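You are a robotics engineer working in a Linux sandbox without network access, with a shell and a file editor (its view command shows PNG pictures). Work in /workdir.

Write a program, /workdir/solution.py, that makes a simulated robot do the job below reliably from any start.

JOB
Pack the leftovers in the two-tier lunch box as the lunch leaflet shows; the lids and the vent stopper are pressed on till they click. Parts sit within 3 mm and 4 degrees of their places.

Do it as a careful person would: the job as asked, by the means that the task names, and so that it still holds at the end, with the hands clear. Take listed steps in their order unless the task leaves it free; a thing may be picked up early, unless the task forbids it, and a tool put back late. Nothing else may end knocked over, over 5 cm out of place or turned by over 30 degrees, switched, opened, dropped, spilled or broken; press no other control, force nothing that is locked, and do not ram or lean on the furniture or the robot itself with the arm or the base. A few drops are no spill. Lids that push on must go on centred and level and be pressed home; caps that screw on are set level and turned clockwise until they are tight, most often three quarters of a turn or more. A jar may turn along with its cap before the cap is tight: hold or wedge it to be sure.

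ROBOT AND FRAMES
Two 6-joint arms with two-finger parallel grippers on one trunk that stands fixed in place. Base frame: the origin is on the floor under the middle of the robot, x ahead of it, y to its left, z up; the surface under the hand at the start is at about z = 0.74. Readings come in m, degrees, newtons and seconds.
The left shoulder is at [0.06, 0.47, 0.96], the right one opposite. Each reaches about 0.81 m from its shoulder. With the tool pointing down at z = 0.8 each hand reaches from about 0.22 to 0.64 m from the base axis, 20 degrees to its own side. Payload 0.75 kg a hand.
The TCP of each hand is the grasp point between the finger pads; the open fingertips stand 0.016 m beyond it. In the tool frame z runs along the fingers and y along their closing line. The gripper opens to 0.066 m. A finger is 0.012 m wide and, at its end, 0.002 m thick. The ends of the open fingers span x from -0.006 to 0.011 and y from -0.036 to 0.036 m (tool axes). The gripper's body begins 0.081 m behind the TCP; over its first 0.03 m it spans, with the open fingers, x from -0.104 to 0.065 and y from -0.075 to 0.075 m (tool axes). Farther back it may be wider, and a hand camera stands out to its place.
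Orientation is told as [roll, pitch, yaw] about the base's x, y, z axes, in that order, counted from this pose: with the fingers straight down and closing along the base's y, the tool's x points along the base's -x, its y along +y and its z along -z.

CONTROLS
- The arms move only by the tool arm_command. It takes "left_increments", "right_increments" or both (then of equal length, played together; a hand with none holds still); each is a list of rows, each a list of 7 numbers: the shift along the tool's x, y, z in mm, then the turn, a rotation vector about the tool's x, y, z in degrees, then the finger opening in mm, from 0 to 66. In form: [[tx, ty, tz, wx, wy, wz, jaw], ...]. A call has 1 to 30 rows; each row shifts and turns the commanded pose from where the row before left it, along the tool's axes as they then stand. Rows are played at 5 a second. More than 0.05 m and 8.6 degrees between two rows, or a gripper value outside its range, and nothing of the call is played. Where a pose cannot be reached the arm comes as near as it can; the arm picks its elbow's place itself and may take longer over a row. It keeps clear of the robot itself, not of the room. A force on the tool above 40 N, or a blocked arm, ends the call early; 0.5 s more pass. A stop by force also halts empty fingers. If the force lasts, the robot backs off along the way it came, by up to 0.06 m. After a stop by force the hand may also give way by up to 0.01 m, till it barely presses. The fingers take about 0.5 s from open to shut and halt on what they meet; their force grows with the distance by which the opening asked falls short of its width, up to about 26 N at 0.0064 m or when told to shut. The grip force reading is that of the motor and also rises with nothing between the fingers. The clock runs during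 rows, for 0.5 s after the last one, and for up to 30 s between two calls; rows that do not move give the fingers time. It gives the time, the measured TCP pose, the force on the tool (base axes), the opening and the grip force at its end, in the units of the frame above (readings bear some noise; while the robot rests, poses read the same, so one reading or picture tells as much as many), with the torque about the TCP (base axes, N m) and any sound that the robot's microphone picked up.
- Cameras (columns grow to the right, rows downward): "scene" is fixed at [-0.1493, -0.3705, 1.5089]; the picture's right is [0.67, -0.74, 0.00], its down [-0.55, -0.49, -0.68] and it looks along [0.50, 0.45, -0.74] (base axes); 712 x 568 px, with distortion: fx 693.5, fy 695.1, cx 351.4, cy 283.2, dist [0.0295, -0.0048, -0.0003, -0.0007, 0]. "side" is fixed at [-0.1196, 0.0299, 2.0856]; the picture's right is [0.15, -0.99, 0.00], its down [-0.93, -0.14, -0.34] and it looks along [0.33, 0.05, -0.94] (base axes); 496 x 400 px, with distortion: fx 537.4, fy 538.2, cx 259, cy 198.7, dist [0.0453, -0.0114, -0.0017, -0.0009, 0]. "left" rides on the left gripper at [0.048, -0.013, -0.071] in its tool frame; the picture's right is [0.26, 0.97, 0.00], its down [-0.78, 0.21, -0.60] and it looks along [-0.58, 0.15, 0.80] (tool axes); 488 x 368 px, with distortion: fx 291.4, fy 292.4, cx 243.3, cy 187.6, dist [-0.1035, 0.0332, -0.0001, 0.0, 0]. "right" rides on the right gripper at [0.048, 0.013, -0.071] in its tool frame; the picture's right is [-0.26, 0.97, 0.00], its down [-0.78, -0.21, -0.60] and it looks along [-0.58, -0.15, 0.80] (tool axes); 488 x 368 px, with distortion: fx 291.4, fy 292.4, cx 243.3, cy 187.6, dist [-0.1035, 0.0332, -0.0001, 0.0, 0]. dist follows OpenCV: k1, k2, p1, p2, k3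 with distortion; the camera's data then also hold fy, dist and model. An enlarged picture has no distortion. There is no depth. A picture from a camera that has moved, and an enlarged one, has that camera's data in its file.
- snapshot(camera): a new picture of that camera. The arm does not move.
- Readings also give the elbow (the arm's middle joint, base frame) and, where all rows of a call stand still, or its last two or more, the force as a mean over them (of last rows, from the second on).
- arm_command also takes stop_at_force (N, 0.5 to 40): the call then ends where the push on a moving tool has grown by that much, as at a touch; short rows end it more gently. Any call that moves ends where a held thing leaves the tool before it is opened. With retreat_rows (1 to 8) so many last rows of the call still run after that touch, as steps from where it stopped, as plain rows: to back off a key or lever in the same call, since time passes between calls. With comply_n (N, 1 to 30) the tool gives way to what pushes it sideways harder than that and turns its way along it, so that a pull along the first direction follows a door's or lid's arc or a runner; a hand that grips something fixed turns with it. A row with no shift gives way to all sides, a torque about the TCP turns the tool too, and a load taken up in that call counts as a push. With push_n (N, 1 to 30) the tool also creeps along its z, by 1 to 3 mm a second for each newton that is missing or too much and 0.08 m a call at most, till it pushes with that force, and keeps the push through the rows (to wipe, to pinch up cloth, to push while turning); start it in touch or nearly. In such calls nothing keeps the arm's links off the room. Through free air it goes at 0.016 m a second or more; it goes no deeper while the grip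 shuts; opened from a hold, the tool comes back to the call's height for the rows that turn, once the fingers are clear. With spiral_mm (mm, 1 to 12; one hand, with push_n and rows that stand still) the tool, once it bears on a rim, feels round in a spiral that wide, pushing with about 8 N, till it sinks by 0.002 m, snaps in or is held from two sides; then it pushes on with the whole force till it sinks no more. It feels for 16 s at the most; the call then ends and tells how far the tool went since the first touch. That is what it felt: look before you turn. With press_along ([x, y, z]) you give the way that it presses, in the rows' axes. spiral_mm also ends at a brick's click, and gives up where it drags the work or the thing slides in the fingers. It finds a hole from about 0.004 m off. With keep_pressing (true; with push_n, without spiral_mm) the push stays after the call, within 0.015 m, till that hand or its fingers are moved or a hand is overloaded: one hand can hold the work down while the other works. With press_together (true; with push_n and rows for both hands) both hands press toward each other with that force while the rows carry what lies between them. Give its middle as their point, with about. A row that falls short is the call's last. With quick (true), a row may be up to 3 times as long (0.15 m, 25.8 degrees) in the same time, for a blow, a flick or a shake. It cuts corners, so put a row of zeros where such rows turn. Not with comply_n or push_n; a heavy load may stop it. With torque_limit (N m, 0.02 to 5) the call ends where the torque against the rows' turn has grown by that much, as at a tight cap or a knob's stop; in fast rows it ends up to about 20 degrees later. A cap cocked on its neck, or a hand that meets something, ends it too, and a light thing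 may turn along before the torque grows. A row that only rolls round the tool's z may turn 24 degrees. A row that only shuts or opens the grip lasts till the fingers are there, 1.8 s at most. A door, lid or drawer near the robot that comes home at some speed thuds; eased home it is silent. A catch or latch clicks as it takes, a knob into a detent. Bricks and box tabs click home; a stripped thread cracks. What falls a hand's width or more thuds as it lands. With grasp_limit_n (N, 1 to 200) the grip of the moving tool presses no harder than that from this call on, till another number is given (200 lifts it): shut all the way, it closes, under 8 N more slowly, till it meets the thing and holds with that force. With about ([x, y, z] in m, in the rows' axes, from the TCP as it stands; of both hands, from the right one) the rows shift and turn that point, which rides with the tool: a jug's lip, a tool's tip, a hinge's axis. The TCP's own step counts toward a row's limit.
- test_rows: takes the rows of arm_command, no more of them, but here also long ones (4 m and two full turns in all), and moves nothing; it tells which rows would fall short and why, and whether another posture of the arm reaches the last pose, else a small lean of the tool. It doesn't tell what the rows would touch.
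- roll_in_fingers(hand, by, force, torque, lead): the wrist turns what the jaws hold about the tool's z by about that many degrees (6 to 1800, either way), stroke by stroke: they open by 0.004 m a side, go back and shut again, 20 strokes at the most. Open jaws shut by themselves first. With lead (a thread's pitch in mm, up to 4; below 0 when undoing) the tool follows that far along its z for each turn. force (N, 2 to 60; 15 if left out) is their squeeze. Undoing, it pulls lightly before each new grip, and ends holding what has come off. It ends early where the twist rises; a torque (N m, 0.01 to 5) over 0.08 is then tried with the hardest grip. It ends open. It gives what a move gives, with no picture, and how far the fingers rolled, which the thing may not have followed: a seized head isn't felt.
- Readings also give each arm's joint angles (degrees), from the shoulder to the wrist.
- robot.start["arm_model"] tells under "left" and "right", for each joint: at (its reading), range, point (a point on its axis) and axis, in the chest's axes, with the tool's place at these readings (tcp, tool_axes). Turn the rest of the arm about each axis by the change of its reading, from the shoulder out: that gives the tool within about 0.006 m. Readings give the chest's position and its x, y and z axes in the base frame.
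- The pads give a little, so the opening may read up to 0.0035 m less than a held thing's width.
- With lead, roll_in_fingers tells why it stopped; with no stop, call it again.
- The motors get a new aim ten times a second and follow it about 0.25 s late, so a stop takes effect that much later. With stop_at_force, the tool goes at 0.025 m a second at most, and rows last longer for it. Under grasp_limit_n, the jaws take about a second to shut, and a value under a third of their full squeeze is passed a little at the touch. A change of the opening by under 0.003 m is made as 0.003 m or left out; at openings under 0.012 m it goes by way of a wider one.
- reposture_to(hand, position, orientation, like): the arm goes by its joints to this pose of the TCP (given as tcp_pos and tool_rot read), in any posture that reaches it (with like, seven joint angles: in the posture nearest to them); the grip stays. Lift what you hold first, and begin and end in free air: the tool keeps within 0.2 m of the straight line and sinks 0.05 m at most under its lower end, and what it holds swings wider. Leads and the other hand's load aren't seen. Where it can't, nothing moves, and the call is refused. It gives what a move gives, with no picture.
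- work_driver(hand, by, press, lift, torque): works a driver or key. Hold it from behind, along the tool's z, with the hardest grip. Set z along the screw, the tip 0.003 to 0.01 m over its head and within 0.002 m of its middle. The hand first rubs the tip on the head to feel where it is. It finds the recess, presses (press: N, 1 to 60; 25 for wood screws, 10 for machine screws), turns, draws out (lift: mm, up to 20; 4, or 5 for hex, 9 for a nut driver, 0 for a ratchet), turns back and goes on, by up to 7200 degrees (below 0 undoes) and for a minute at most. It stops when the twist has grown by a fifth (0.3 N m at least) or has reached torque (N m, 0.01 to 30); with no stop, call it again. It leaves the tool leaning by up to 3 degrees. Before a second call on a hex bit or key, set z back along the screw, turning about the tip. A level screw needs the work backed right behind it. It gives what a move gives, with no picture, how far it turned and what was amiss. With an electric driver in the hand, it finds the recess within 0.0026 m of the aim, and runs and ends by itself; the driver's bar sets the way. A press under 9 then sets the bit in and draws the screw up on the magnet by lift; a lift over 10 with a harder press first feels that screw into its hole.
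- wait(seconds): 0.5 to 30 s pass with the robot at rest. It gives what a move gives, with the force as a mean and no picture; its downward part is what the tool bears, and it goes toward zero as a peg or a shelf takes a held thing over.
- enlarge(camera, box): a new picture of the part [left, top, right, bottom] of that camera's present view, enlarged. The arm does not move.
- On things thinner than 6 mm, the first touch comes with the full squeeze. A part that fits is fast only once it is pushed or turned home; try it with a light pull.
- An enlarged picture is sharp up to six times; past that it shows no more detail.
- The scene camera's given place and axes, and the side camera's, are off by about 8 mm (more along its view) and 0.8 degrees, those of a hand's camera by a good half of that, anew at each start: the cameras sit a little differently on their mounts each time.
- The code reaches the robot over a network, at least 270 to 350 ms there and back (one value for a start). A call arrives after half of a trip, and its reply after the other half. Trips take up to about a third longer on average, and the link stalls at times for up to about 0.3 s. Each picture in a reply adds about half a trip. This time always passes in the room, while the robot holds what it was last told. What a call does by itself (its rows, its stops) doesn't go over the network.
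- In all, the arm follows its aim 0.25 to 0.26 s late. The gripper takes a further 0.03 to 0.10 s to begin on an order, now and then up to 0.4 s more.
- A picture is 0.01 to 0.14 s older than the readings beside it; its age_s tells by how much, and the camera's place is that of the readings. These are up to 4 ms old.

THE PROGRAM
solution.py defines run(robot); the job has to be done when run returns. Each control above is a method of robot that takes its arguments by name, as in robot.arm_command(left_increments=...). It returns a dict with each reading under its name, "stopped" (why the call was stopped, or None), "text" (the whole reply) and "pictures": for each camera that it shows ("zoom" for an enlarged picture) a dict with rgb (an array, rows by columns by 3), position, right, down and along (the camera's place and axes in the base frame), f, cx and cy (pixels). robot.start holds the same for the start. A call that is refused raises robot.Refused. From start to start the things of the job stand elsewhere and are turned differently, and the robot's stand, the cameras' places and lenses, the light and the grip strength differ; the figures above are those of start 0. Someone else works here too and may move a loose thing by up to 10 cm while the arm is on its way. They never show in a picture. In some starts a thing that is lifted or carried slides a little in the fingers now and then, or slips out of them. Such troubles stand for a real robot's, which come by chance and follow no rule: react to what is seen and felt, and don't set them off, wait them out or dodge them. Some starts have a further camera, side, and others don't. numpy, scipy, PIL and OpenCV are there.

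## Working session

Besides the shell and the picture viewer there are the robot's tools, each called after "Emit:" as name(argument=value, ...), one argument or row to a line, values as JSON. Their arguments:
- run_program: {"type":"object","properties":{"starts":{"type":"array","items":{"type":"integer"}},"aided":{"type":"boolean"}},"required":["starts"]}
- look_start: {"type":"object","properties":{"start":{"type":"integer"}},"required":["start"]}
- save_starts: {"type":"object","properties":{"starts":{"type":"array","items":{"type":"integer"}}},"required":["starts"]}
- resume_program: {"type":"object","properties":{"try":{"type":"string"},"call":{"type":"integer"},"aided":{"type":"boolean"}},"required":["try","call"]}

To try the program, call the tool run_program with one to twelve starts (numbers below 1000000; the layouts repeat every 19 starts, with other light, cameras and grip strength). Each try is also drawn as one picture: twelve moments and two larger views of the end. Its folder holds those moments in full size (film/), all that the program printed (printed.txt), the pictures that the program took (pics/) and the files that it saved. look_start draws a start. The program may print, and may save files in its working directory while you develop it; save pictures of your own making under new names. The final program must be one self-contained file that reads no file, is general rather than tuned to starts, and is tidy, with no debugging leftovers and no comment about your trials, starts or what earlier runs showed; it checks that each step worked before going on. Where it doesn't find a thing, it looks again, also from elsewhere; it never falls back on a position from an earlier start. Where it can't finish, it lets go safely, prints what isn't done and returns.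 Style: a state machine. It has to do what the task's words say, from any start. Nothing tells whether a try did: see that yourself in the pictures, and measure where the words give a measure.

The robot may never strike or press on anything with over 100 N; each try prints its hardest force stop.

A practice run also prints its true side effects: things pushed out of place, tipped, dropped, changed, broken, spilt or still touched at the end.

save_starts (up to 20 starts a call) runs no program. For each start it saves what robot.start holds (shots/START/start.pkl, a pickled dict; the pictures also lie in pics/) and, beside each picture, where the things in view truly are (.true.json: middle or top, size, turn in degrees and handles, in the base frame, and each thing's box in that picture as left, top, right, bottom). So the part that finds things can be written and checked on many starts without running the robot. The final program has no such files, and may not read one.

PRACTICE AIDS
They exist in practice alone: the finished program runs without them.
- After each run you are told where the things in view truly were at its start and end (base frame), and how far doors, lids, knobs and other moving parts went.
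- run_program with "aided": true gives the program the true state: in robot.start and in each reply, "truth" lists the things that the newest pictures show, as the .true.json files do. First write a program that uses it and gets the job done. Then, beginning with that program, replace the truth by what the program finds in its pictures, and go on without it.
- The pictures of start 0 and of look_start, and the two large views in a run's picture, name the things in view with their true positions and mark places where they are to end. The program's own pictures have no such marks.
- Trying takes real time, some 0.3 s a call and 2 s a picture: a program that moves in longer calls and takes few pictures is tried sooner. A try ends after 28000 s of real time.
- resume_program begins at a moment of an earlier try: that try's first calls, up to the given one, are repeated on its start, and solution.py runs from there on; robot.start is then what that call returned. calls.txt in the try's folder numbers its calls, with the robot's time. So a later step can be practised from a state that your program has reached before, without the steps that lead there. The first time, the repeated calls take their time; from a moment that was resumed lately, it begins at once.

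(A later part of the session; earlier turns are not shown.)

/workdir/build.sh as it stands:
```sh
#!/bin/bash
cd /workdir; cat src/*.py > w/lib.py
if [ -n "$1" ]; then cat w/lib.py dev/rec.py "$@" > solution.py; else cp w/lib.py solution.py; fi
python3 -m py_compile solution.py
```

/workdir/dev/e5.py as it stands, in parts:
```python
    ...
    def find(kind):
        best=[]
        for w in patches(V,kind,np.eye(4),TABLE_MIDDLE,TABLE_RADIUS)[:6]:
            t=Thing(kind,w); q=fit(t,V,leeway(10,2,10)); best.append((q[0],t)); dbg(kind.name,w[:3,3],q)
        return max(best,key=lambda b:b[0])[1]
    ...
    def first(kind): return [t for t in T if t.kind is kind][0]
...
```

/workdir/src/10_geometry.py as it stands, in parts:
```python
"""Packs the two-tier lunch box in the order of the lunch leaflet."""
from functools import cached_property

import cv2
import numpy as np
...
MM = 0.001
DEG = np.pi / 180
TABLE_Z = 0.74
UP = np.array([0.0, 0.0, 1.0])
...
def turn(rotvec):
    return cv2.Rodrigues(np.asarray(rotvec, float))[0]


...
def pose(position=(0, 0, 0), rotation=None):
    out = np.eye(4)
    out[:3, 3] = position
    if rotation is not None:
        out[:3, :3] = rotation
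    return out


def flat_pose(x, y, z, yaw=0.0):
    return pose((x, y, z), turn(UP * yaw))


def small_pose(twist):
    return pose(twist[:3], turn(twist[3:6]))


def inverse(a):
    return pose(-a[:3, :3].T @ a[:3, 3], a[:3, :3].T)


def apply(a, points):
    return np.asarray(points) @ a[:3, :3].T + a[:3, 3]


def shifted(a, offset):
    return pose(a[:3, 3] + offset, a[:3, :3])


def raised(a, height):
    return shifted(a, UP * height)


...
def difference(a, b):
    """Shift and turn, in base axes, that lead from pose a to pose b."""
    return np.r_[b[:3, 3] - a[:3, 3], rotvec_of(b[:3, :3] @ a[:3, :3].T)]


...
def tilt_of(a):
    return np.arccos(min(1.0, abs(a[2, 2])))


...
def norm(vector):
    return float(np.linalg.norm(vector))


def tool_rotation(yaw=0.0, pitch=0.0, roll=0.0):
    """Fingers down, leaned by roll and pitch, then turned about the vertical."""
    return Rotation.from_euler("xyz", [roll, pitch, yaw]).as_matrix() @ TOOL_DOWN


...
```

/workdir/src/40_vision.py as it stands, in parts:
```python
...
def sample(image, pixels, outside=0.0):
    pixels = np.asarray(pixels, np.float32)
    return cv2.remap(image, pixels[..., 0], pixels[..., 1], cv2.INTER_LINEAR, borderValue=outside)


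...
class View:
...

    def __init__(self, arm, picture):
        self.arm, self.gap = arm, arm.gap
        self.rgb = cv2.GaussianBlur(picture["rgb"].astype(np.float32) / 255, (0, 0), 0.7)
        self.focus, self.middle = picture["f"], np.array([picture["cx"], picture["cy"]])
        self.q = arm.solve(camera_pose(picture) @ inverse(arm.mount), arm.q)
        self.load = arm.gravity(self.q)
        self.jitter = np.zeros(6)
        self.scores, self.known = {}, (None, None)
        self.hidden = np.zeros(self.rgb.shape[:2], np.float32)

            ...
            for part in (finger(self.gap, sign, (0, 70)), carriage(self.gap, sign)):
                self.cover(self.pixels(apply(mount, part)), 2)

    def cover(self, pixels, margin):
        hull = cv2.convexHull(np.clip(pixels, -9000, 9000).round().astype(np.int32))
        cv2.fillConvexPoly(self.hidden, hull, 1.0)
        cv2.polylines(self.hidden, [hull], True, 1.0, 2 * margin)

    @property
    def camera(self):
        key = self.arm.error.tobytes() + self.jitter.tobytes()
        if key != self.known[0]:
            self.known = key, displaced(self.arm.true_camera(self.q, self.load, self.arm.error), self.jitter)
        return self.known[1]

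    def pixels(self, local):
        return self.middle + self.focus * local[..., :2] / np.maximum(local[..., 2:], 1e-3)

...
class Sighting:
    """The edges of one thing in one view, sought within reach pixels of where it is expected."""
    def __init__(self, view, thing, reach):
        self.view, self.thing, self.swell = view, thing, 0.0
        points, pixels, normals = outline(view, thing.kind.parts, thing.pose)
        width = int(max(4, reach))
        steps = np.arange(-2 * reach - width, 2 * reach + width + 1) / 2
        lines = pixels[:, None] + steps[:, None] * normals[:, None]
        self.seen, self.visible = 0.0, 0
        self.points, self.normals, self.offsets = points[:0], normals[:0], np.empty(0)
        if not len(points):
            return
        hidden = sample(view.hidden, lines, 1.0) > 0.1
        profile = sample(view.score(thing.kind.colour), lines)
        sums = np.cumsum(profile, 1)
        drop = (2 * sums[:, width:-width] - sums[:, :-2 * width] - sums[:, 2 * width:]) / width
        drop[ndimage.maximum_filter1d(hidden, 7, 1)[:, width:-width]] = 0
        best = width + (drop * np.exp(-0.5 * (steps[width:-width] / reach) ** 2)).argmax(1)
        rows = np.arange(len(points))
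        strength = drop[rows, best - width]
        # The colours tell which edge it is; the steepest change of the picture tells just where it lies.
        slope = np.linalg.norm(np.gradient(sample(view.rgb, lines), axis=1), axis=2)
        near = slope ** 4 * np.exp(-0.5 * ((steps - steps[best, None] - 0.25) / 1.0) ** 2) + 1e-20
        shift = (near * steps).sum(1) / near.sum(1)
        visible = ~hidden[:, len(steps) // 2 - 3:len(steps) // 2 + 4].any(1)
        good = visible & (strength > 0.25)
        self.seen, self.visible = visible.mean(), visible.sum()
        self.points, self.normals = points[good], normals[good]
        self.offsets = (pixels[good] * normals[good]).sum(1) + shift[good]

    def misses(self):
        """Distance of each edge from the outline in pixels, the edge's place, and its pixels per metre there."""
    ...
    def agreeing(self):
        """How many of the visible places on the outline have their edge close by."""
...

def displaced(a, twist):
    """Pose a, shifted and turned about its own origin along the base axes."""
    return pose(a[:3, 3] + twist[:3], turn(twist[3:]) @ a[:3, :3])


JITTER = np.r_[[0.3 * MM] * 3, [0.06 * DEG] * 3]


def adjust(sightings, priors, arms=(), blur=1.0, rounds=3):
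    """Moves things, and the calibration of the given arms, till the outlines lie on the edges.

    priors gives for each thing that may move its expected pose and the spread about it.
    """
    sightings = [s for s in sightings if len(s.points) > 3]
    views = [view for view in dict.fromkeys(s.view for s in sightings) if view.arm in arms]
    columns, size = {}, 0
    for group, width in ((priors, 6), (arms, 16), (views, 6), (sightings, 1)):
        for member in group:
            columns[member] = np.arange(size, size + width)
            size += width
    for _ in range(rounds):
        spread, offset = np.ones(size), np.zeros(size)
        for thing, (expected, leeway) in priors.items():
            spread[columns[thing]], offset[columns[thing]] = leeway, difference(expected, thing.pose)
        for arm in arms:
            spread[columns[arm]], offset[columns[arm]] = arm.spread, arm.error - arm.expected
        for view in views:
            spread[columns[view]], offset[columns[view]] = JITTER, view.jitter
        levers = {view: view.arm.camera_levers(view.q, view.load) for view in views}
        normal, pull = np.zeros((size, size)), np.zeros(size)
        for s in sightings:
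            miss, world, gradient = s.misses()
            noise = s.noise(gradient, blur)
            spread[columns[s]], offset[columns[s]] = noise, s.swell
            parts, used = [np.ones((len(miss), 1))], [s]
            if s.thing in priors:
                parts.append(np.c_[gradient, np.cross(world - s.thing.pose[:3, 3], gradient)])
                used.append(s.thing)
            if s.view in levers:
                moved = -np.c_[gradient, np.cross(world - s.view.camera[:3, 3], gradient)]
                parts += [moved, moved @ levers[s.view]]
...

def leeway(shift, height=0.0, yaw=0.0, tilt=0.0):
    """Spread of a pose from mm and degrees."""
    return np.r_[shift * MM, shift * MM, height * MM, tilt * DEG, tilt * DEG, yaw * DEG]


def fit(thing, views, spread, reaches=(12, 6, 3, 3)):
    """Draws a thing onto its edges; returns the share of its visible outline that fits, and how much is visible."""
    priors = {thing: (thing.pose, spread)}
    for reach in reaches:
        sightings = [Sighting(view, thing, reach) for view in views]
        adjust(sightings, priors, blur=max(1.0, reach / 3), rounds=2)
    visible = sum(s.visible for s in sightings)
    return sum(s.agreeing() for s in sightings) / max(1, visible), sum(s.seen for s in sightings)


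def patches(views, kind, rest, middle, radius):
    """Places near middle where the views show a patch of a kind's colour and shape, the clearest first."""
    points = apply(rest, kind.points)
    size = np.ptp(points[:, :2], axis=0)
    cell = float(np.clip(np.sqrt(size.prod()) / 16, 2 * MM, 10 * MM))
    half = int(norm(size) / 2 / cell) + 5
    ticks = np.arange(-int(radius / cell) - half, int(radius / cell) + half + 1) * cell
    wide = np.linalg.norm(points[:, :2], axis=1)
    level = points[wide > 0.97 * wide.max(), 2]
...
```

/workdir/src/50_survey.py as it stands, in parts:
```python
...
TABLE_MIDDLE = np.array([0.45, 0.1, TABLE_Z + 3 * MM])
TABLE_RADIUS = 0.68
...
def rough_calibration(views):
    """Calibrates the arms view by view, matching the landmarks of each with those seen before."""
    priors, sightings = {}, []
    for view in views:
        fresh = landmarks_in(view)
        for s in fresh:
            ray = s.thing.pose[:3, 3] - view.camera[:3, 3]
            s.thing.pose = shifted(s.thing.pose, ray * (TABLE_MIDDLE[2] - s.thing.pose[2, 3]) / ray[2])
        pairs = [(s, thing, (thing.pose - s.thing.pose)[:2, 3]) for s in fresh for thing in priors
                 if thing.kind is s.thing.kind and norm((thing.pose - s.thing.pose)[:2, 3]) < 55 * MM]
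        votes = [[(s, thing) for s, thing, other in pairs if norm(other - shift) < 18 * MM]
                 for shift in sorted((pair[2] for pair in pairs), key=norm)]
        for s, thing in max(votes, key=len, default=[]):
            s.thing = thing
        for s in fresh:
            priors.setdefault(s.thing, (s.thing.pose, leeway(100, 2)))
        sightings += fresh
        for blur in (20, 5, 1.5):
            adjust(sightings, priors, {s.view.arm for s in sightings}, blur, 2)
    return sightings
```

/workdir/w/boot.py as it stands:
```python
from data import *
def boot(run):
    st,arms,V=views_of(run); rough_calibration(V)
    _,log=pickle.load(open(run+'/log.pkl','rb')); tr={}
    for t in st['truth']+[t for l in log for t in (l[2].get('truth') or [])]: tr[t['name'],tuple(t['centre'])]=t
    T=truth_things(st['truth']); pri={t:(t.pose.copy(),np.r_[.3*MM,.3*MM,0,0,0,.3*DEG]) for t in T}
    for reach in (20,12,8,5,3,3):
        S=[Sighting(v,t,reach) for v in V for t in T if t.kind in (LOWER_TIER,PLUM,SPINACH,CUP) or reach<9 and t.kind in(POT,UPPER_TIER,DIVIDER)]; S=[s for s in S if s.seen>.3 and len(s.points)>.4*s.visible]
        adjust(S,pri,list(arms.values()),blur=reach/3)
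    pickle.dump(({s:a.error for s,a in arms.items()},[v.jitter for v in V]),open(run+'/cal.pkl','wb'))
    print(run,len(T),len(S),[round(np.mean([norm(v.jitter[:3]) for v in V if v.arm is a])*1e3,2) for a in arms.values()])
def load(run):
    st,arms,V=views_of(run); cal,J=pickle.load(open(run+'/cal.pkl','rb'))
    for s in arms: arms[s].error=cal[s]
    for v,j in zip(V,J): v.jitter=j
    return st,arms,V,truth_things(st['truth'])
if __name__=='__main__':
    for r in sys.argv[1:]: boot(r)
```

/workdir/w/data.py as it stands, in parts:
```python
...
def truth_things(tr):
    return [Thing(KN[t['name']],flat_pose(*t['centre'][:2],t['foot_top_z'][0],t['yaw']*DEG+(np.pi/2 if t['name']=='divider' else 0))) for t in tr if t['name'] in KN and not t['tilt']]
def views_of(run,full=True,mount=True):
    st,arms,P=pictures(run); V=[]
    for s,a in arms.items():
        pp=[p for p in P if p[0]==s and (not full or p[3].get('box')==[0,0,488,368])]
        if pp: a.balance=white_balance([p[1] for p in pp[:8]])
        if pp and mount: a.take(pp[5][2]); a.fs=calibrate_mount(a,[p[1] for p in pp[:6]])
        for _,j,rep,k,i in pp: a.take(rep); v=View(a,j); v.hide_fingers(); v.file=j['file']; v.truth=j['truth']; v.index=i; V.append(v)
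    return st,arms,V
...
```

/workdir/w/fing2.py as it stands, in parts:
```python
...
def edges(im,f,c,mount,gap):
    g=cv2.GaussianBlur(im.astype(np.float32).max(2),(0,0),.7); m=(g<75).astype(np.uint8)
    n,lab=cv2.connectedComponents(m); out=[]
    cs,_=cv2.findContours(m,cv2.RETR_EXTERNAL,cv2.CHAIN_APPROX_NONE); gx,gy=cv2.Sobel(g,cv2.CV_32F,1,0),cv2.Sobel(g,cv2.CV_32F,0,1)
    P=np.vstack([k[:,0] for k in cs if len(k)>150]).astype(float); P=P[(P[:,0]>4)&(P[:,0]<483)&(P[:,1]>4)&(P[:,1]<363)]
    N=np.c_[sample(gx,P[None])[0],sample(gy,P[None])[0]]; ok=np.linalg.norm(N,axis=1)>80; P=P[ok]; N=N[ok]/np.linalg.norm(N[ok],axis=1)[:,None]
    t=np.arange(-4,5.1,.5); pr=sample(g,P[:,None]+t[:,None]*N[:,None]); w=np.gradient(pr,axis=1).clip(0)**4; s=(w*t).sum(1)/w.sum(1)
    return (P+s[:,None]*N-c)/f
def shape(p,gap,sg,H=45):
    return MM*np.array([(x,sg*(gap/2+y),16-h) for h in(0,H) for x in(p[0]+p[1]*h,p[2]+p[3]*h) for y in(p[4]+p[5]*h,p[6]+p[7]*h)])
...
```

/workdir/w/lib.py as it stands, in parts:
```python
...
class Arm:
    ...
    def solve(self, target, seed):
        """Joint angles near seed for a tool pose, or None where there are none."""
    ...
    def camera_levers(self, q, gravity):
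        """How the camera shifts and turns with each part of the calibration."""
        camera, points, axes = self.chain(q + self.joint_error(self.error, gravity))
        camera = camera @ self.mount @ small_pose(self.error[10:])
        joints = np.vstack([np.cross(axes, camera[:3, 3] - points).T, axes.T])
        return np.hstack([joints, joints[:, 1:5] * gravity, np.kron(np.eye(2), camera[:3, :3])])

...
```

View /workdir/w/a.png

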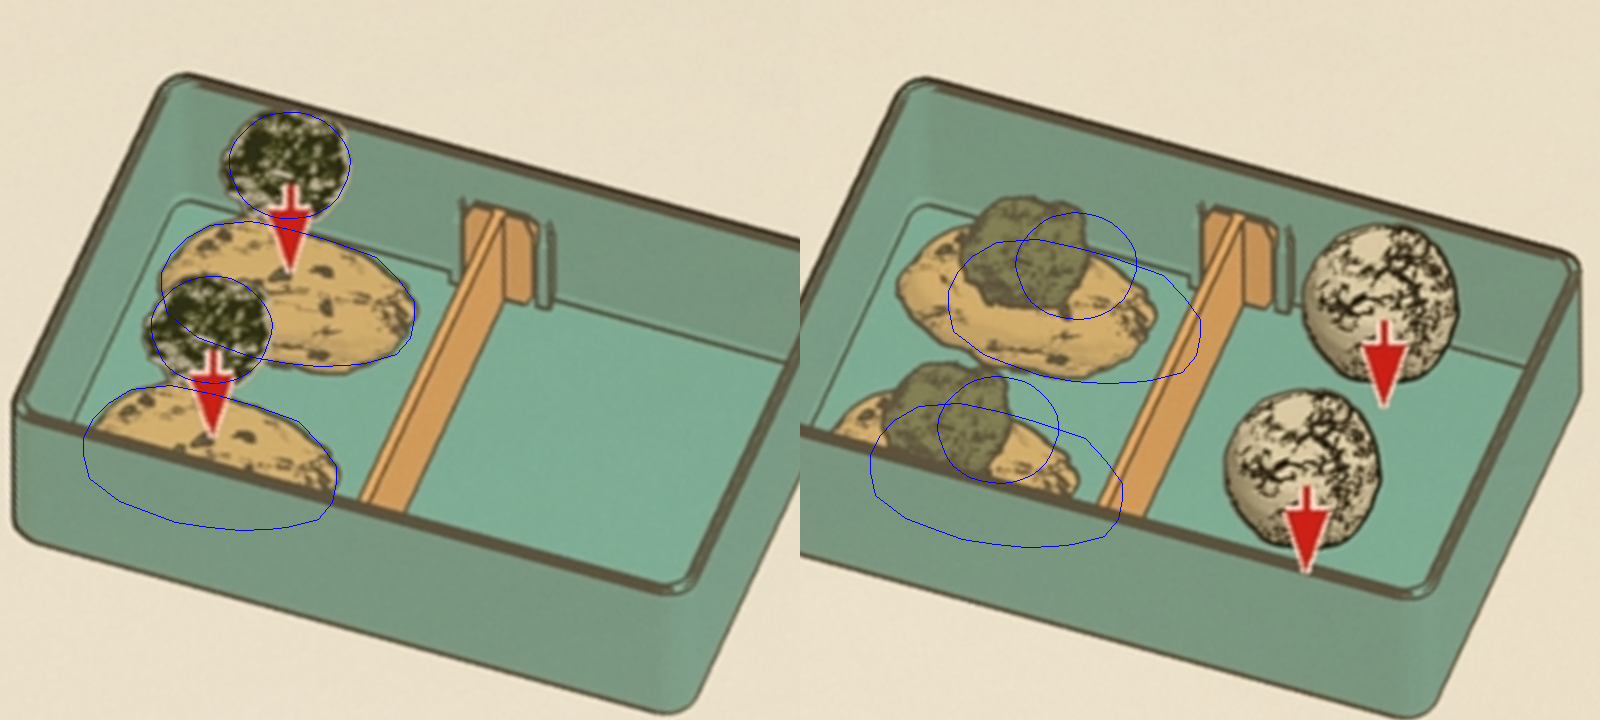

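```bash
cd /workdir
cat > src/30_shapes.py <<'E'


# ---------------------------------------------------------------- shapes (sizes are given in mm)

def rings(*profile, count=32):
    """Points of a round body from (radius, height) pairs."""
    angles = np.arange(count) * 2 * np.pi / count
    return MM * np.vstack([np.c_[r * np.cos(angles), r * np.sin(angles), np.full(count, z)] for r, z in profile])


def block(length, width, bottom, top, corner=0.1):
    """Points of an upright block with rounded corners."""
    arcs = rings((1000, 0), (1000, 0), count=16) @ turn(UP * np.pi / 16).T
    points = arcs * corner + np.sign(arcs) * (length / 2 - corner, width / 2 - corner, 0)
    points[:, 2] = np.repeat((bottom, top), 16)
    return points * MM


def ball(radius, height):
    angles = np.linspace(-80, 80, 13) * DEG
    return rings(*zip(radius * np.cos(angles), height / 2 * (1 + np.sin(angles))))


def lump(contour, *profile):
    """Points of a body from its contour and (scale, height) pairs."""
    return MM * np.vstack([np.c_[np.multiply(contour, scale), np.full(len(contour), z)] for scale, z in profile])


def basin(length, width, floor, top, wall):
    """Walls and bottom of an open box. The bottom is set low, since fingers may come near it."""
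    return [block(length, width, floor - 6, floor - FLOOR_SLACK / MM),
            *(block(wall, width, 0, top) + (side * (length - wall) / 2 * MM, 0, 0) for side in (1, -1)),
            *(block(length, wall, 0, top) + (0, side * (width - wall) / 2 * MM, 0) for side in (1, -1))]


def finger(gap, side, lengths=(0, 38), play=0.0):
    """Corners of a finger in the tool frame, at some lengths behind its tip."""
    return MM * np.array([(x, side * (gap / 2 / MM + y), 16 - h) for h in lengths
                          for x in (-1.0 - 0.325 * h, 9.3 + 0.206 * h)
                          for y in (0.083 * h - 0.15, 0.1 + 0.424 * h + play)])


def carriage(gap, side):
    return MM * np.array([(x, side * (gap / 2 / MM + y), z) for x in (0, 26) for y in (6, 36) for z in (-34, -50)])


def hand_points(gap):
    """Points on the hand in the tool frame, and the room that each of them needs."""
    fingers = np.vstack([finger(gap, side, range(0, 52, 2), 1.2) for side in (1, -1)])
    body = [(x, y, -81) for x in np.linspace(-104, 65, 7) for y in np.linspace(-75, 75, 7)]
    body += [(x, y, -125) for x in (-104, -20, 65) for y in (-75, 0, 75)] + [(55, 20, -66), (55, -20, -66)]
    rest = np.vstack([carriage(gap, 1), carriage(gap, -1), np.multiply(body, MM), rings((60, -200), count=8)])
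    return np.vstack([fingers, rest]), np.r_[np.zeros(len(fingers)), np.full(len(rest), 4 * MM)]


FLOOR_SLACK = 4 * MM
TIP = np.array([4.0, 0.0, 16.0]) * MM  # midway between the ends of the fingers, in the tool frame
DIRECTIONS = np.vstack([UP, -UP, rings(*((1000 * np.cos(a), 1000 * np.sin(a)) for a in np.arange(-2, 3) * 30 * DEG),
                                       count=16)])
SLIGHT, STEEP = (0, 10, 20), (0, 10, 20, 28, 36, 44)


class Hold:
    """How a kind of thing is gripped: its width, the squeeze in N, and tool poses in the thing's frame."""

    def __init__(self, width, squeeze, centre, depth, pitches, rolls=(0,), lowest=2.0):
        self.width, self.squeeze, self.grips = width * MM, squeeze, []
        for pitch, roll in product(*({a * sign for a in angles for sign in (1, -1)} for angles in (pitches, rolls))):
            self.add(centre, depth, tool_rotation(0.0, pitch * DEG, roll * DEG), lowest)

    def add(self, centre, depth, rotation, lowest=2.0):
        """The fingers end depth beyond the centre, but stay lowest above the underside."""
        tips = np.vstack([finger(self.width + 6 * MM, side, (0,)) for side in (1, -1)]) - TIP
        spare = centre[2] - lowest + (tips @ rotation[2]).min() / MM
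        reach = UP * min(depth, spare / -rotation[2, 2]) * MM
        self.grips.append(pose(np.multiply(centre, MM) + rotation @ (reach - TIP), rotation))


class Kind:
    """Look and size of one kind of thing. Its frame stands on the middle of its underside."""

    def __init__(self, name, colour, parts, period=None, roughness=0.1, solids=None, floor=None, hold=None, lying=None):
        self.name, self.colour, self.hold = name, colour, hold
        self.parts = parts if isinstance(parts, list) else [parts]  # convex bodies that show in its colour
        self.points = np.vstack(self.parts)
        self.period = period  # turn after which it looks the same; None if it is round
        self.roughness = roughness * MM  # how far its outline strays from the model
        self.floor = floor and floor * MM  # height at which things stand in it
        self.solids = [(points.min(0), points.max(0), (points @ DIRECTIONS.T).max(0)) for points in solids or self.parts]
        self.bulk = np.vstack(solids or self.parts)
        self.size = np.r_[2 * np.abs(self.bulk[:, :2]).max(0), self.bulk[:, 2].max()]
        self.middle = UP * self.size[2] / 2
        self.rests = [np.eye(4)]
        if lying:
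            self.rests.append(pose((0, self.size[2] / 2, self.size[1] / 2), turn((np.pi / 2, 0, 0))))
        # Moves that leave it looking the same.
        self.twins = [flat_pose(0, 0, 0, yaw) for yaw in np.arange(0, 2 * np.pi - DEG, period or 15 * DEG)]
        if lying and period:
            self.twins += [twin @ pose(2 * self.middle, turn((np.pi, 0, 0))) for twin in self.twins]


class Thing:
    def __init__(self, kind, where):
        self.kind, self.pose = kind, where
        self.packed = False

    @property
    def middle(self):
        return apply(self.pose, self.kind.middle)

    @property
    def points(self):
        return apply(self.pose, self.kind.bulk)


# ---------------------------------------------------------------- the things of the job

FIRM, GENTLE = 200, 4
FLANGE = MM * np.array([(x, side * y, z) for x in (59, 61.5) for side in (1, -1)
                        for y, z in ((7.8, 0), (10, 4.5), (10, 31.5), (7.8, 36))])
CHICKEN_CONTOUR = [(34.9, 0), (33.5, 7), (26.7, 12.8), (18.5, 18.3), (5.9, 19.3), (-6, 19.4), (-18.5, 18.3),
                   (-28.1, 13.5), (-32.4, 6.7), (-34.4, 0), (-34.4, -7.2), (-30.2, -14.5), (-19.7, -19.5),
                   (-6.4, -20.8), (5.9, -19.2), (16.9, -16.7), (26.3, -12.6), (33.3, -6.9)]
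SHEET = MM * np.array([(x, y, z) for x, z in ((0, 4), (148, 261)) for y in (-210, 210)])
SHEET_FOOT = block(195, 420, 0, 3) + (97.5 * MM, 0, 0)

LOWER_TIER = Kind("lower tier", "teal", block(196, 130, 0, 54, 7), np.pi, 0.3, basin(196, 130, 2.5, 54, 2.5), 2.5)
UPPER_TIER = Kind("upper tier", "cream", block(196, 130, 6, 54, 7), np.pi, 0.3, basin(196, 130, 8.5, 54, 2.5), 8.5,
                  Hold(2.5, FIRM, (0, 63.75, 40), 3, SLIGHT))
BOX_LID = Kind("lid", "teal", block(196, 130, 9, 12, 2), np.pi, 0.2,
               [block(196, 130, 0, 12), block(70, 22, 12, 30), rings((8.5, 30), (8.5, 36.5))],
               hold=Hold(22, FIRM, (0, 0, 20), 5, SLIGHT, lowest=14.5))
DIVIDER = Kind("divider", "orange", [block(122, 3, 0, 36), FLANGE, FLANGE * (-1, 1, 1)], np.pi, 0.3,
               hold=Hold(3, FIRM, (0, 0, 25), 3, SLIGHT), lying=True)
CHICKEN = Kind("chicken piece", "roast", lump(CHICKEN_CONTOUR, (0.75, 0), (1, 7), (1, 14), (0.8, 19), (0.5, 22)),
               2 * np.pi, 0.45, hold=Hold(40, GENTLE, (-2, -0.6, 10.5), 6, SLIGHT, (0, 7, 14)))
SPINACH = Kind("spinach clump", "green", rings((11, 0), (15, 4), (16.5, 10), (14.5, 14), (8, 16)), roughness=0.8,
               hold=Hold(33, GENTLE, (0, 0, 8), 5, STEEP, (0, 7), lowest=3))
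RICE = Kind("rice ball", "rice", rings((15, 0), (19, 6), (20.8, 14), (20.5, 22), (15, 29.5), (8, 32)), roughness=0.7,
            hold=Hold(42, GENTLE, (0, 0, 17), 4, STEEP, (0, 7)))
POT = Kind("sauce pot", "sauce", rings((17.8, 25.9), (17.8, 26)), solids=[rings((19, 0), (19, 26))],
           hold=Hold(38, 7, (0, 0, 18), 2, STEEP))
POT_LID = Kind("pot lid", "pink", rings((22.5, 0), (22.5, 11)), hold=Hold(45, 7, (0, 0, 6), 3, STEEP))
CUP = Kind("fluted cup", "yellow", rings((17.5, 0), (24.5, 23)), roughness=0.3,
           hold=Hold(49, GENTLE, (0, 0, 21), 6, STEEP))
PLUM = Kind("plum", "purple", ball(15.3, 30), hold=Hold(31, GENTLE, (0, 0, 15), 3, STEEP))
STOPPER = Kind("vent stopper", "orange", [rings((10.5, 7.5), (10.5, 18), (9.5, 19)), rings((3.6, 0), (5, 2), (5, 8))],
               hold=Hold(21, 7, (0, 0, 13), 3, STEEP, lowest=8.5), lying=True)
TRAY = Kind("tray", "plain", block(319, 289, 6, 10, 17), np.pi, 1.0, basin(319, 289, 4, 10, 9), 4)
MAT = Kind("mat", "plain", block(322, 300, 6, 10, 17), np.pi, 1.0, basin(322, 300, 4, 10, 9), 4)
LEAFLET = Kind("leaflet", "plain", [SHEET, SHEET_FOOT], 2 * np.pi, 1.0, [np.vstack([SHEET, SHEET_FOOT])])
DECK = Kind("deck", "black", block(360, 1200, 0, 833))

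# What lies on its side is stood up with the tool leaning one way before and the other way after.
for lean in (38 * DEG, 52 * DEG):
    for side in (1, -1):
        STOPPER.hold.add((0, 0, 13), 3, tool_rotation(0.0, side * lean), 8.5)
        DIVIDER.hold.add((60.25, side * (2.9 + 5.2 * np.cos(lean)), 22), 0, tool_rotation(np.pi / 2, side * lean))
E
python3 - <<'E'
s=open('/workdir/src/10_geometry.py').read()
s=s.replace("from functools import cached_property\n","from functools import cached_property\nfrom itertools import product\n")
open('/workdir/src/10_geometry.py','w').write(s)
s=open('/workdir/src/40_vision.py').read()
s=s.replace('''    def __init__(self, arm, picture):
        self.arm, self.gap = arm, arm.gap
''','''    def __init__(self, arm, picture, things=()):
        self.arm, self.gap, self.things = arm, arm.gap, things
''')
s=s.replace('''    @property
    def camera(self):''','''    def blocked(self, points, own):
        """Which points of the thing own lie behind other things."""
        behind = np.zeros(len(points), bool)
        for thing in self.things:
            if thing is own:
                continue
            ends = apply(inverse(thing.pose), np.vstack([points, self.camera[:3, 3]]))
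            low, high, heights = ends.min(0), ends.max(0), ends @ DIRECTIONS.T
            rise = heights[-1] - heights[:-1] + 1e-12
            for least, most, offsets in thing.kind.solids:
                if np.all(least < high) and np.all(most > low):
                    crossing = (offsets - heights[:-1]) / rise
                    enters, leaves = np.where(rise < 0, crossing, -9).max(1), np.where(rise > 0, crossing, 1).min(1)
                    behind |= (enters > 0.02) & (enters < leaves)
        return behind

    @property
    def camera(self):''')
s=s.replace('''        if not len(points):
            return
        hidden = sample(view.hidden, lines, 1.0) > 0.1
''','''        hidden = sample(view.hidden, lines, 1.0) > 0.1 if len(points) else np.True_
        if hidden.all():
            return
''')
s=s.replace('''.any(1)
        good =''','''.any(1)
        visible &= ~view.blocked(apply(thing.pose, points), thing)
        good =''')
a=s.index('def displaced'); b=s.index('def leeway')
s=s[:a]+'''def displaced(a, twist):
    """Pose a, shifted and turned about its own origin along the base axes."""
    return pose(a[:3, 3] + twist[:3], turn(twist[3:]) @ a[:3, :3])


class Belief:
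    """Where a thing is expected, and by how much it may be off along and about the axes of a frame."""

    def __init__(self, thing, spread, frame=None):
        self.expected, self.spread = thing.pose, spread
        self.frame = pose(thing.middle) if frame is None else frame

    def offset(self, where):
        return difference(np.eye(4), inverse(self.frame) @ where @ inverse(self.expected) @ self.frame)

    def pose_at(self, offset):
        return self.frame @ small_pose(offset) @ inverse(self.frame) @ self.expected


JITTER = np.r_[[0.3 * MM] * 3, [0.06 * DEG] * 3]


def adjust(sightings, beliefs, arms=(), blur=1.0, rounds=3):
    """Moves the things that have a belief, and the calibration of the arms, till the outlines lie on the edges."""
    sightings = [s for s in sightings if len(s.points) > 3]
    views = [view for view in dict.fromkeys(s.view for s in sightings) if view.arm in arms]
    views = views if len(views) > 1 else []
    columns, size = {}, 0
    for group, width in ((beliefs, 6), (arms, 16), (views, 6), (sightings, 1)):
        for member in group:
            columns[member] = np.arange(size, size + width)
            size += width
    for _ in range(rounds):
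        spread, offset = np.ones(size), np.zeros(size)
        for thing, belief in beliefs.items():
            spread[columns[thing]], offset[columns[thing]] = belief.spread, belief.offset(thing.pose)
        for arm in arms:
            spread[columns[arm]], offset[columns[arm]] = arm.spread, arm.error - arm.expected
        for view in views:
            spread[columns[view]], offset[columns[view]] = JITTER, view.jitter
        levers = {view: view.arm.camera_levers(view.q, view.load) for view in {s.view for s in sightings}}
        normal, pull = np.zeros((size, size)), np.zeros(size)
        for s in sightings:
            miss, world, gradient = s.misses()
            noise = s.noise(gradient, blur)
            spread[columns[s]], offset[columns[s]] = noise, s.swell
            parts = {s: np.ones((len(miss), 1))}
            if s.thing in beliefs:
                frame = beliefs[s.thing].frame
                pivot = apply(frame, offset[columns[s.thing]][:3])
                parts[s.thing] = np.c_[gradient @ frame[:3, :3], np.cross(world - pivot, gradient) @ frame[:3, :3]]
            moved = -np.c_[gradient, np.cross(world - s.view.camera[:3, 3], gradient)]
            if s.view in views:
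                parts[s.view] = moved
            if s.view.arm in arms:
                parts[s.view.arm] = moved @ levers[s.view]
            jacobian, index = np.hstack(list(parts.values())), np.concatenate([columns[member] for member in parts])
            # Neighbouring edges err alike, so a long outline counts for less than its length.
            weight = min(1.0, 3 / np.sqrt(len(miss))) / (noise ** 2 + 0.5 * miss ** 2)
            normal[np.ix_(index, index)] += jacobian.T @ (jacobian * weight[:, None])
            pull[index] += jacobian.T @ (weight * miss)
        spread = np.maximum(spread, 1e-9)
        step = -spread * np.linalg.solve(normal * np.outer(spread, spread) + np.eye(size),
                                         pull * spread + offset / spread)
        for thing, belief in beliefs.items():
            thing.pose = belief.pose_at((offset + step)[columns[thing]])
        for arm in arms:
            arm.error = arm.error + step[columns[arm]]
        for view in views:
            view.jitter += step[columns[view]]
        for s in sightings:
            s.swell += step[columns[s]][0]


'''+s[b:]
a=s.index('def fit('); b=s.index('def patches')
s=s[:a]+'''def agreement(sightings):
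    """Share of the visible outline that lies on edges, and how many whole outlines are visible."""
    return (sum(s.agreeing() for s in sightings) / max(1, sum(s.visible for s in sightings)),
            sum(s.seen for s in sightings))


def fit(thing, views, spread, reaches=(12, 6, 3, 3), frame=None):
    """Draws a thing onto its edges and returns the agreement."""
    beliefs = {thing: Belief(thing, spread, frame)}
    for reach in reaches:
        sightings = [Sighting(view, thing, reach) for view in views]
        adjust(sightings, beliefs, blur=max(1.0, reach / 3), rounds=2)
    return agreement(sightings)


'''+s[b:]
open('/workdir/src/40_vision.py','w').write(s)
s=open('/workdir/src/50_survey.py').read()
s=s.replace("priors.setdefault(s.thing, (s.thing.pose, leeway(100, 2)))","beliefs.setdefault(s.thing, Belief(s.thing, leeway(100, 2)))").replace('priors','beliefs')
open('/workdir/src/50_survey.py','w').write(s)
s=open('/workdir/w/boot.py').read().replace("(t.pose.copy(),np.r_[.3*MM,.3*MM,0,0,0,.3*DEG])","Belief(t,leeway(.3,0,.3))"); open('/workdir/w/boot.py','w').write(s)
E
cat > src/55_scene.py <<'E'


# ---------------------------------------------------------------- the scene

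INVENTORY = {POT_LID: 2, PLUM: 2, SPINACH: 2, CUP: 2, LOWER_TIER: 1, BOX_LID: 1, UPPER_TIER: 1, CHICKEN: 2, POT: 2,
             RICE: 2, DIVIDER: 2, STOPPER: 1, TRAY: 1, MAT: 1, LEAFLET: 1}
FIXTURES = (TRAY, MAT, LEAFLET, DECK)
MARGINS = {LEAFLET: 6 * MM, DECK: 6 * MM}


class Scene:
    """What stands on the table, as far as it has been seen."""

    def __init__(self):
        self.things = [Thing(DECK, np.eye(4))]

    def all_of(self, *kinds):
        return [thing for thing in self.things if thing.kind in kinds]

    def lacking(self):
        return [kind for kind, count in INVENTORY.items() for _ in range(count - len(self.all_of(kind)))]

    def under(self, point, own=None):
        """The topmost tray or tier that has a point over its floor, or None."""
        basins = [thing for thing in self.things if thing.kind.floor and thing is not own
                  and np.all(np.abs(apply(inverse(thing.pose), point)[:2]) < thing.kind.size[:2] / 2)
                  and thing.pose[2, 3] < point[2]]
        return max(basins, key=lambda thing: thing.pose[2, 3], default=None)

    def ground(self, point, own=None):
        basin = self.under(point, own)
        return basin.pose[2, 3] + basin.kind.floor if basin else TABLE_Z

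    def set_on_ground(self, thing):
        ground = TABLE_Z if thing.kind in FIXTURES else self.ground(thing.middle, thing)
        thing.pose = raised(thing.pose, ground - thing.points[:, 2].min())

    def clearance(self, points, ignore=(), limit=12 * MM):
        """Distance from each point to the nearest thing, up to limit."""
        flat = points.reshape(-1, 3)
        room = np.minimum(flat[:, 2] - TABLE_Z + FLOOR_SLACK, limit)
        low, high = flat.min(0) - 2 * limit, flat.max(0) + 2 * limit
        for thing in self.things:
            corners = thing.points
            if thing in ignore or np.any(corners.min(0) > high) or np.any(corners.max(0) < low):
                continue
            local, margin = apply(inverse(thing.pose), flat), MARGINS.get(thing.kind, 0.0)
            for least, most, offsets in thing.kind.solids:
                near = np.all((local > least - limit - margin) & (local < most + limit + margin), 1)
                room[near] = np.minimum(room[near], (local[near] @ DIRECTIONS.T - offsets).max(1) - margin)
        return room.reshape(points.shape[:-1])

    def taken(self, thing, own):
        """Whether a find is only a part of something that is known already."""
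        for other in self.things:
            if other is not own and other.kind.colour in LOOKALIKES.get(thing.kind.colour, (thing.kind.colour,)):
                local = apply(inverse(other.pose), thing.middle)
                if np.all(np.abs(local[:2]) < other.kind.size[:2] / 2 + 3 * MM) and abs(local[2]) < 60 * MM:
                    return True
        return False

    def locate(self, kind, views, middle=TABLE_MIDDLE, radius=TABLE_RADIUS, own=None):
        """Things of a kind that the views show near middle, and that are not known otherwise; the surest first."""
        finds = []
        for rest in kind.rests:
            lying = tilt_of(rest) > 1
            turns = 8 if lying and not kind.period else 2 if kind.period == 2 * np.pi else 1
            wide = int(np.clip(kind.size[0] / (10 * MM), 8, 24))
            for where in patches(views, kind, rest, middle, radius)[:6]:
                if self.taken(Thing(kind, where), own):
                    continue
                trials = []
                for yaw in np.arange(turns) * 2 * np.pi / turns:
                    centre = apply(where, kind.middle)
                    thing = Thing(kind, pose(centre, turn(UP * yaw)) @ shifted(where, -centre))
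                    quality, seen = fit(thing, views, leeway(wide, 2, 15), (wide, wide // 2, 4, 3), own=own)
                    trials.append((quality * min(1.0, 0.5 + seen), thing))
                finds.append(max(trials, key=lambda trial: trial[0]))
        return sorted(finds, key=lambda find: -find[0])
E
cat > w/t13.py <<'E'
from boot import *
import time
for run in sys.argv[1:]:
    st,arms,V=views_of(run); rough_calibration(V); sc=Scene(); T=truth_things(st['truth']); print(run)
    for v in V: v.things=sc.things
    for kind,n in INVENTORY.items():
        t0=time.time(); F=sc.locate(kind,V); out=[]
        for q,t in F:
            if sc.taken(t,None): continue
            d=min([norm((t.pose-u.pose)[:2,3]) for u in T if u.kind is kind],default=-1e-3)*1e3
            ok=len(sc.all_of(kind))<n
            if ok: sc.things.append(t)
            out.append(('%.2f'%q)+('[%.0f%s]'%(d,'L' if tilt_of(t.pose)>1 else '') if ok else ''))
        print('  ',kind.name,'%.1fs'%(time.time()-t0),*out[:4],end=';')
    print()
    pickle.dump([(t.kind.name,t.pose) for t in sc.things],open(run+'/scene.pkl','wb'))
E
python3 - <<'E'
s=open('/workdir/src/55_scene.py').read()
s=s.replace(", own=own)",")").replace("other.kind.colour in LOOKALIKES.get(thing.kind.colour, (thing.kind.colour,))","other.kind.colour == thing.kind.colour")
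open('/workdir/src/55_scene.py','w').write(s)
E
./build.sh; (python3 w/t13.py runs/013_start{0,2,3} > w/o1 & python3 w/t13.py runs/013_start{4,7,11} >w/o2; wait; cat w/o1 w/o2)
```

```text
runs/013_start0
   pot lid 0.4s 0.99[-1] 0.98[-1] 0.15 0.14;   plum 0.6s 0.99[2] 0.97[2];   spinach clump 0.7s 1.00[2] 0.99[1] 0.58 0.40;   fluted cup 0.4s 0.87[1] 0.64[2] 0.22 0.21;   lower tier 0.4s 0.76[1] 0.50 0.06 0.05;   lid 0.2s 0.98[-1] 0.04;   upper tier 0.5s 0.77[3] 0.12 0.11 0.09;   chicken piece 1.4s 0.99[1] 0.97[1] 0.32 0.31;   sauce pot 0.7s 0.98[1] 0.88[1] 0.52 0.52;   rice ball 0.5s 0.95[2] 0.83[2] 0.49 0.46;   divider 3.0s 0.87[3] 0.78[3] 0.61 0.43;   vent stopper 1.5s 1.00[-1] 0.40 0.34;   tray 0.7s 0.99[-1] 0.84 0.55;   mat 0.6s 0.99[-1] 0.55 0.33;   leaflet 2.6s 0.87[-1] 0.76 0.25 0.21;
runs/013_start2
   pot lid 0.4s 0.96[-1] 0.94[-1] 0.15 0.08;   plum 0.6s 0.99[5] 0.99[4] 0.15 0.05;   spinach clump 0.6s 0.99[3] 0.97[4] 0.32 0.31;   fluted cup 0.4s 0.92[3] 0.82[5] 0.29 0.18;   lower tier 0.4s 0.67[3] 0.60 0.08 0.05;   lid 0.3s 0.93[-1] 0.20 0.16;   upper tier 0.5s 0.67[1] 0.26 0.20 0.14;   chicken piece 1.3s 0.95[3] 0.95[3] 0.29 0.26;   sauce pot 0.6s 0.97[3] 0.94[4] 0.35 0.28;   rice ball 0.5s 0.79[5] 0.76[4] 0.41 0.36;   divider 3.1s 0.70[2] 0.65[255L] 0.32 0.25;   vent stopper 2.2s 0.88[-1L] 0.56 0.55 0.50;   tray 0.8s 0.99[-1] 0.69 0.14 0.08;   mat 0.6s 0.92[-1] 0.14 0.14;   leaflet 2.5s 0.91[-1] 0.71 0.37 0.28;
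runs/013_start3
   pot lid 0.4s 0.99[-1] 0.94[-1] 0.23 0.21;   plum 0.5s 0.98[4] 0.97[4];   spinach clump 0.5s 1.00[4] 0.99[3];   fluted cup 0.4s 0.60[6] 0.50[3] 0.21 0.20;   lower tier 0.4s 0.66[3] 0.50 0.09 0.07;   lid 0.2s 0.95[-1] 0.06;   upper tier 0.5s 0.74[5] 0.17 0.08 0.07;   chicken piece 1.3s 0.99[3] 0.95[3] 0.39 0.29;   sauce pot 0.6s 0.98[4] 0.86[4] 0.79 0.75;   rice ball 0.5s 0.88[3] 0.85[3] 0.39 0.38;   divider 2.9s 0.86[2] 0.80[4] 0.66 0.47;   vent stopper 1.7s 0.97[-1L] 0.33 0.27;   tray 0.9s 0.97[-1] 0.54 0.37 0.29;   mat 0.8s 0.97[-1] 0.55 0.36 0.18;   leaflet 2.4s 0.90[-1] 0.66 0.28 0.28;
runs/013_start4
   pot lid 0.4s 0.99[-1] 0.97[-1] 0.17 0.17;   plum 0.7s 1.00[1] 0.99[1] 0.56 0.11;   spinach clump 0.7s 0.99[2] 0.99[1] 0.46 0.33;   fluted cup 0.4s 0.72[0] 0.68[3] 0.21 0.21;   lower tier 0.5s 0.64[2] 0.58 0.30 0.08;   lid 0.4s 0.93[-1] 0.44 0.33 0.16;   upper tier 0.4s 0.76[1] 0.37 0.17 0.12;   chicken piece 1.4s 0.98[1] 0.97[2] 0.68 0.27;   sauce pot 0.6s 1.00[1] 0.95[1] 0.28 0.24;   rice ball 0.5s 0.92[1] 0.87[2] 0.50 0.33;   divider 3.1s 0.79[3] 0.76[3] 0.32;   vent stopper 1.5s 0.96[-1] 0.67;   tray 0.8s 0.99[-1] 0.70 0.68 0.54;   mat 0.6s 0.94[-1] 0.78 0.49;   leaflet 2.4s 0.96[-1] 0.65 0.19 0.19;
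runs/013_start7
   pot lid 0.4s 0.99[-1] 0.98[-1] 0.58 0.42;   plum 0.5s 0.99[2] 0.97[2] 0.38;   spinach clump 0.5s 1.00[0] 0.99[1] 0.29 0.22;   fluted cup 0.4s 0.77[2] 0.75[2] 0.16 0.13;   lower tier 0.4s 0.64[3] 0.43 0.10 0.08;   lid 0.3s 0.90[-1] 0.14 0.09;   upper tier 0.5s 0.88[5] 0.41 0.31 0.28;   chicken piece 1.3s 0.99[1] 0.99[1] 0.50 0.50;   sauce pot 0.6s 0.97[1] 0.97[1] 0.31 0.27;   rice ball 0.5s 0.93[1] 0.83[1] 0.37 0.34;   divider 3.3s 0.84[8] 0.75[5] 0.66 0.63;   vent stopper 1.6s 0.95[-1] 0.43 0.18;   tray 1.0s 0.99[-1] 0.81 0.66 0.58;   mat 0.7s 0.98[-1] 0.67 0.61 0.53;   leaflet 2.5s 0.94[-1] 0.57 0.29 0.20;
runs/013_start11
   pot lid 0.3s 0.97[-1] 0.97[-1] 0.52 0.20;   plum 0.6s 1.00[10] 0.97[12] 0.58;   spinach clump 0.5s 1.00[8] 0.99[6] 0.37;   fluted cup 0.4s 0.91[9] 0.72[10] 0.14 0.14;   lower tier 0.4s 0.45[6] 0.39 0.09 0.05;   lid 0.2s 0.74[-1] 0.06;   upper tier 0.4s 0.22[405] 0.18 0.10 0.10;   chicken piece 1.3s 0.98[6] 0.95[8] 0.35 0.23;   sauce pot 0.6s 0.85[7] 0.71[8] 0.58 0.33;   rice ball 0.5s 0.90[10] 0.84[9] 0.56 0.32;   divider 2.9s 0.70[2] 0.64[6];   vent stopper 1.4s 0.99[-1];   tray 0.8s 0.97[-1] 0.61 0.44 0.27;   mat 0.8s 0.64[-1] 0.51 0.49 0.28;   leaflet 2.5s 0.60[-1] 0.33 0.28 0.20;
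```

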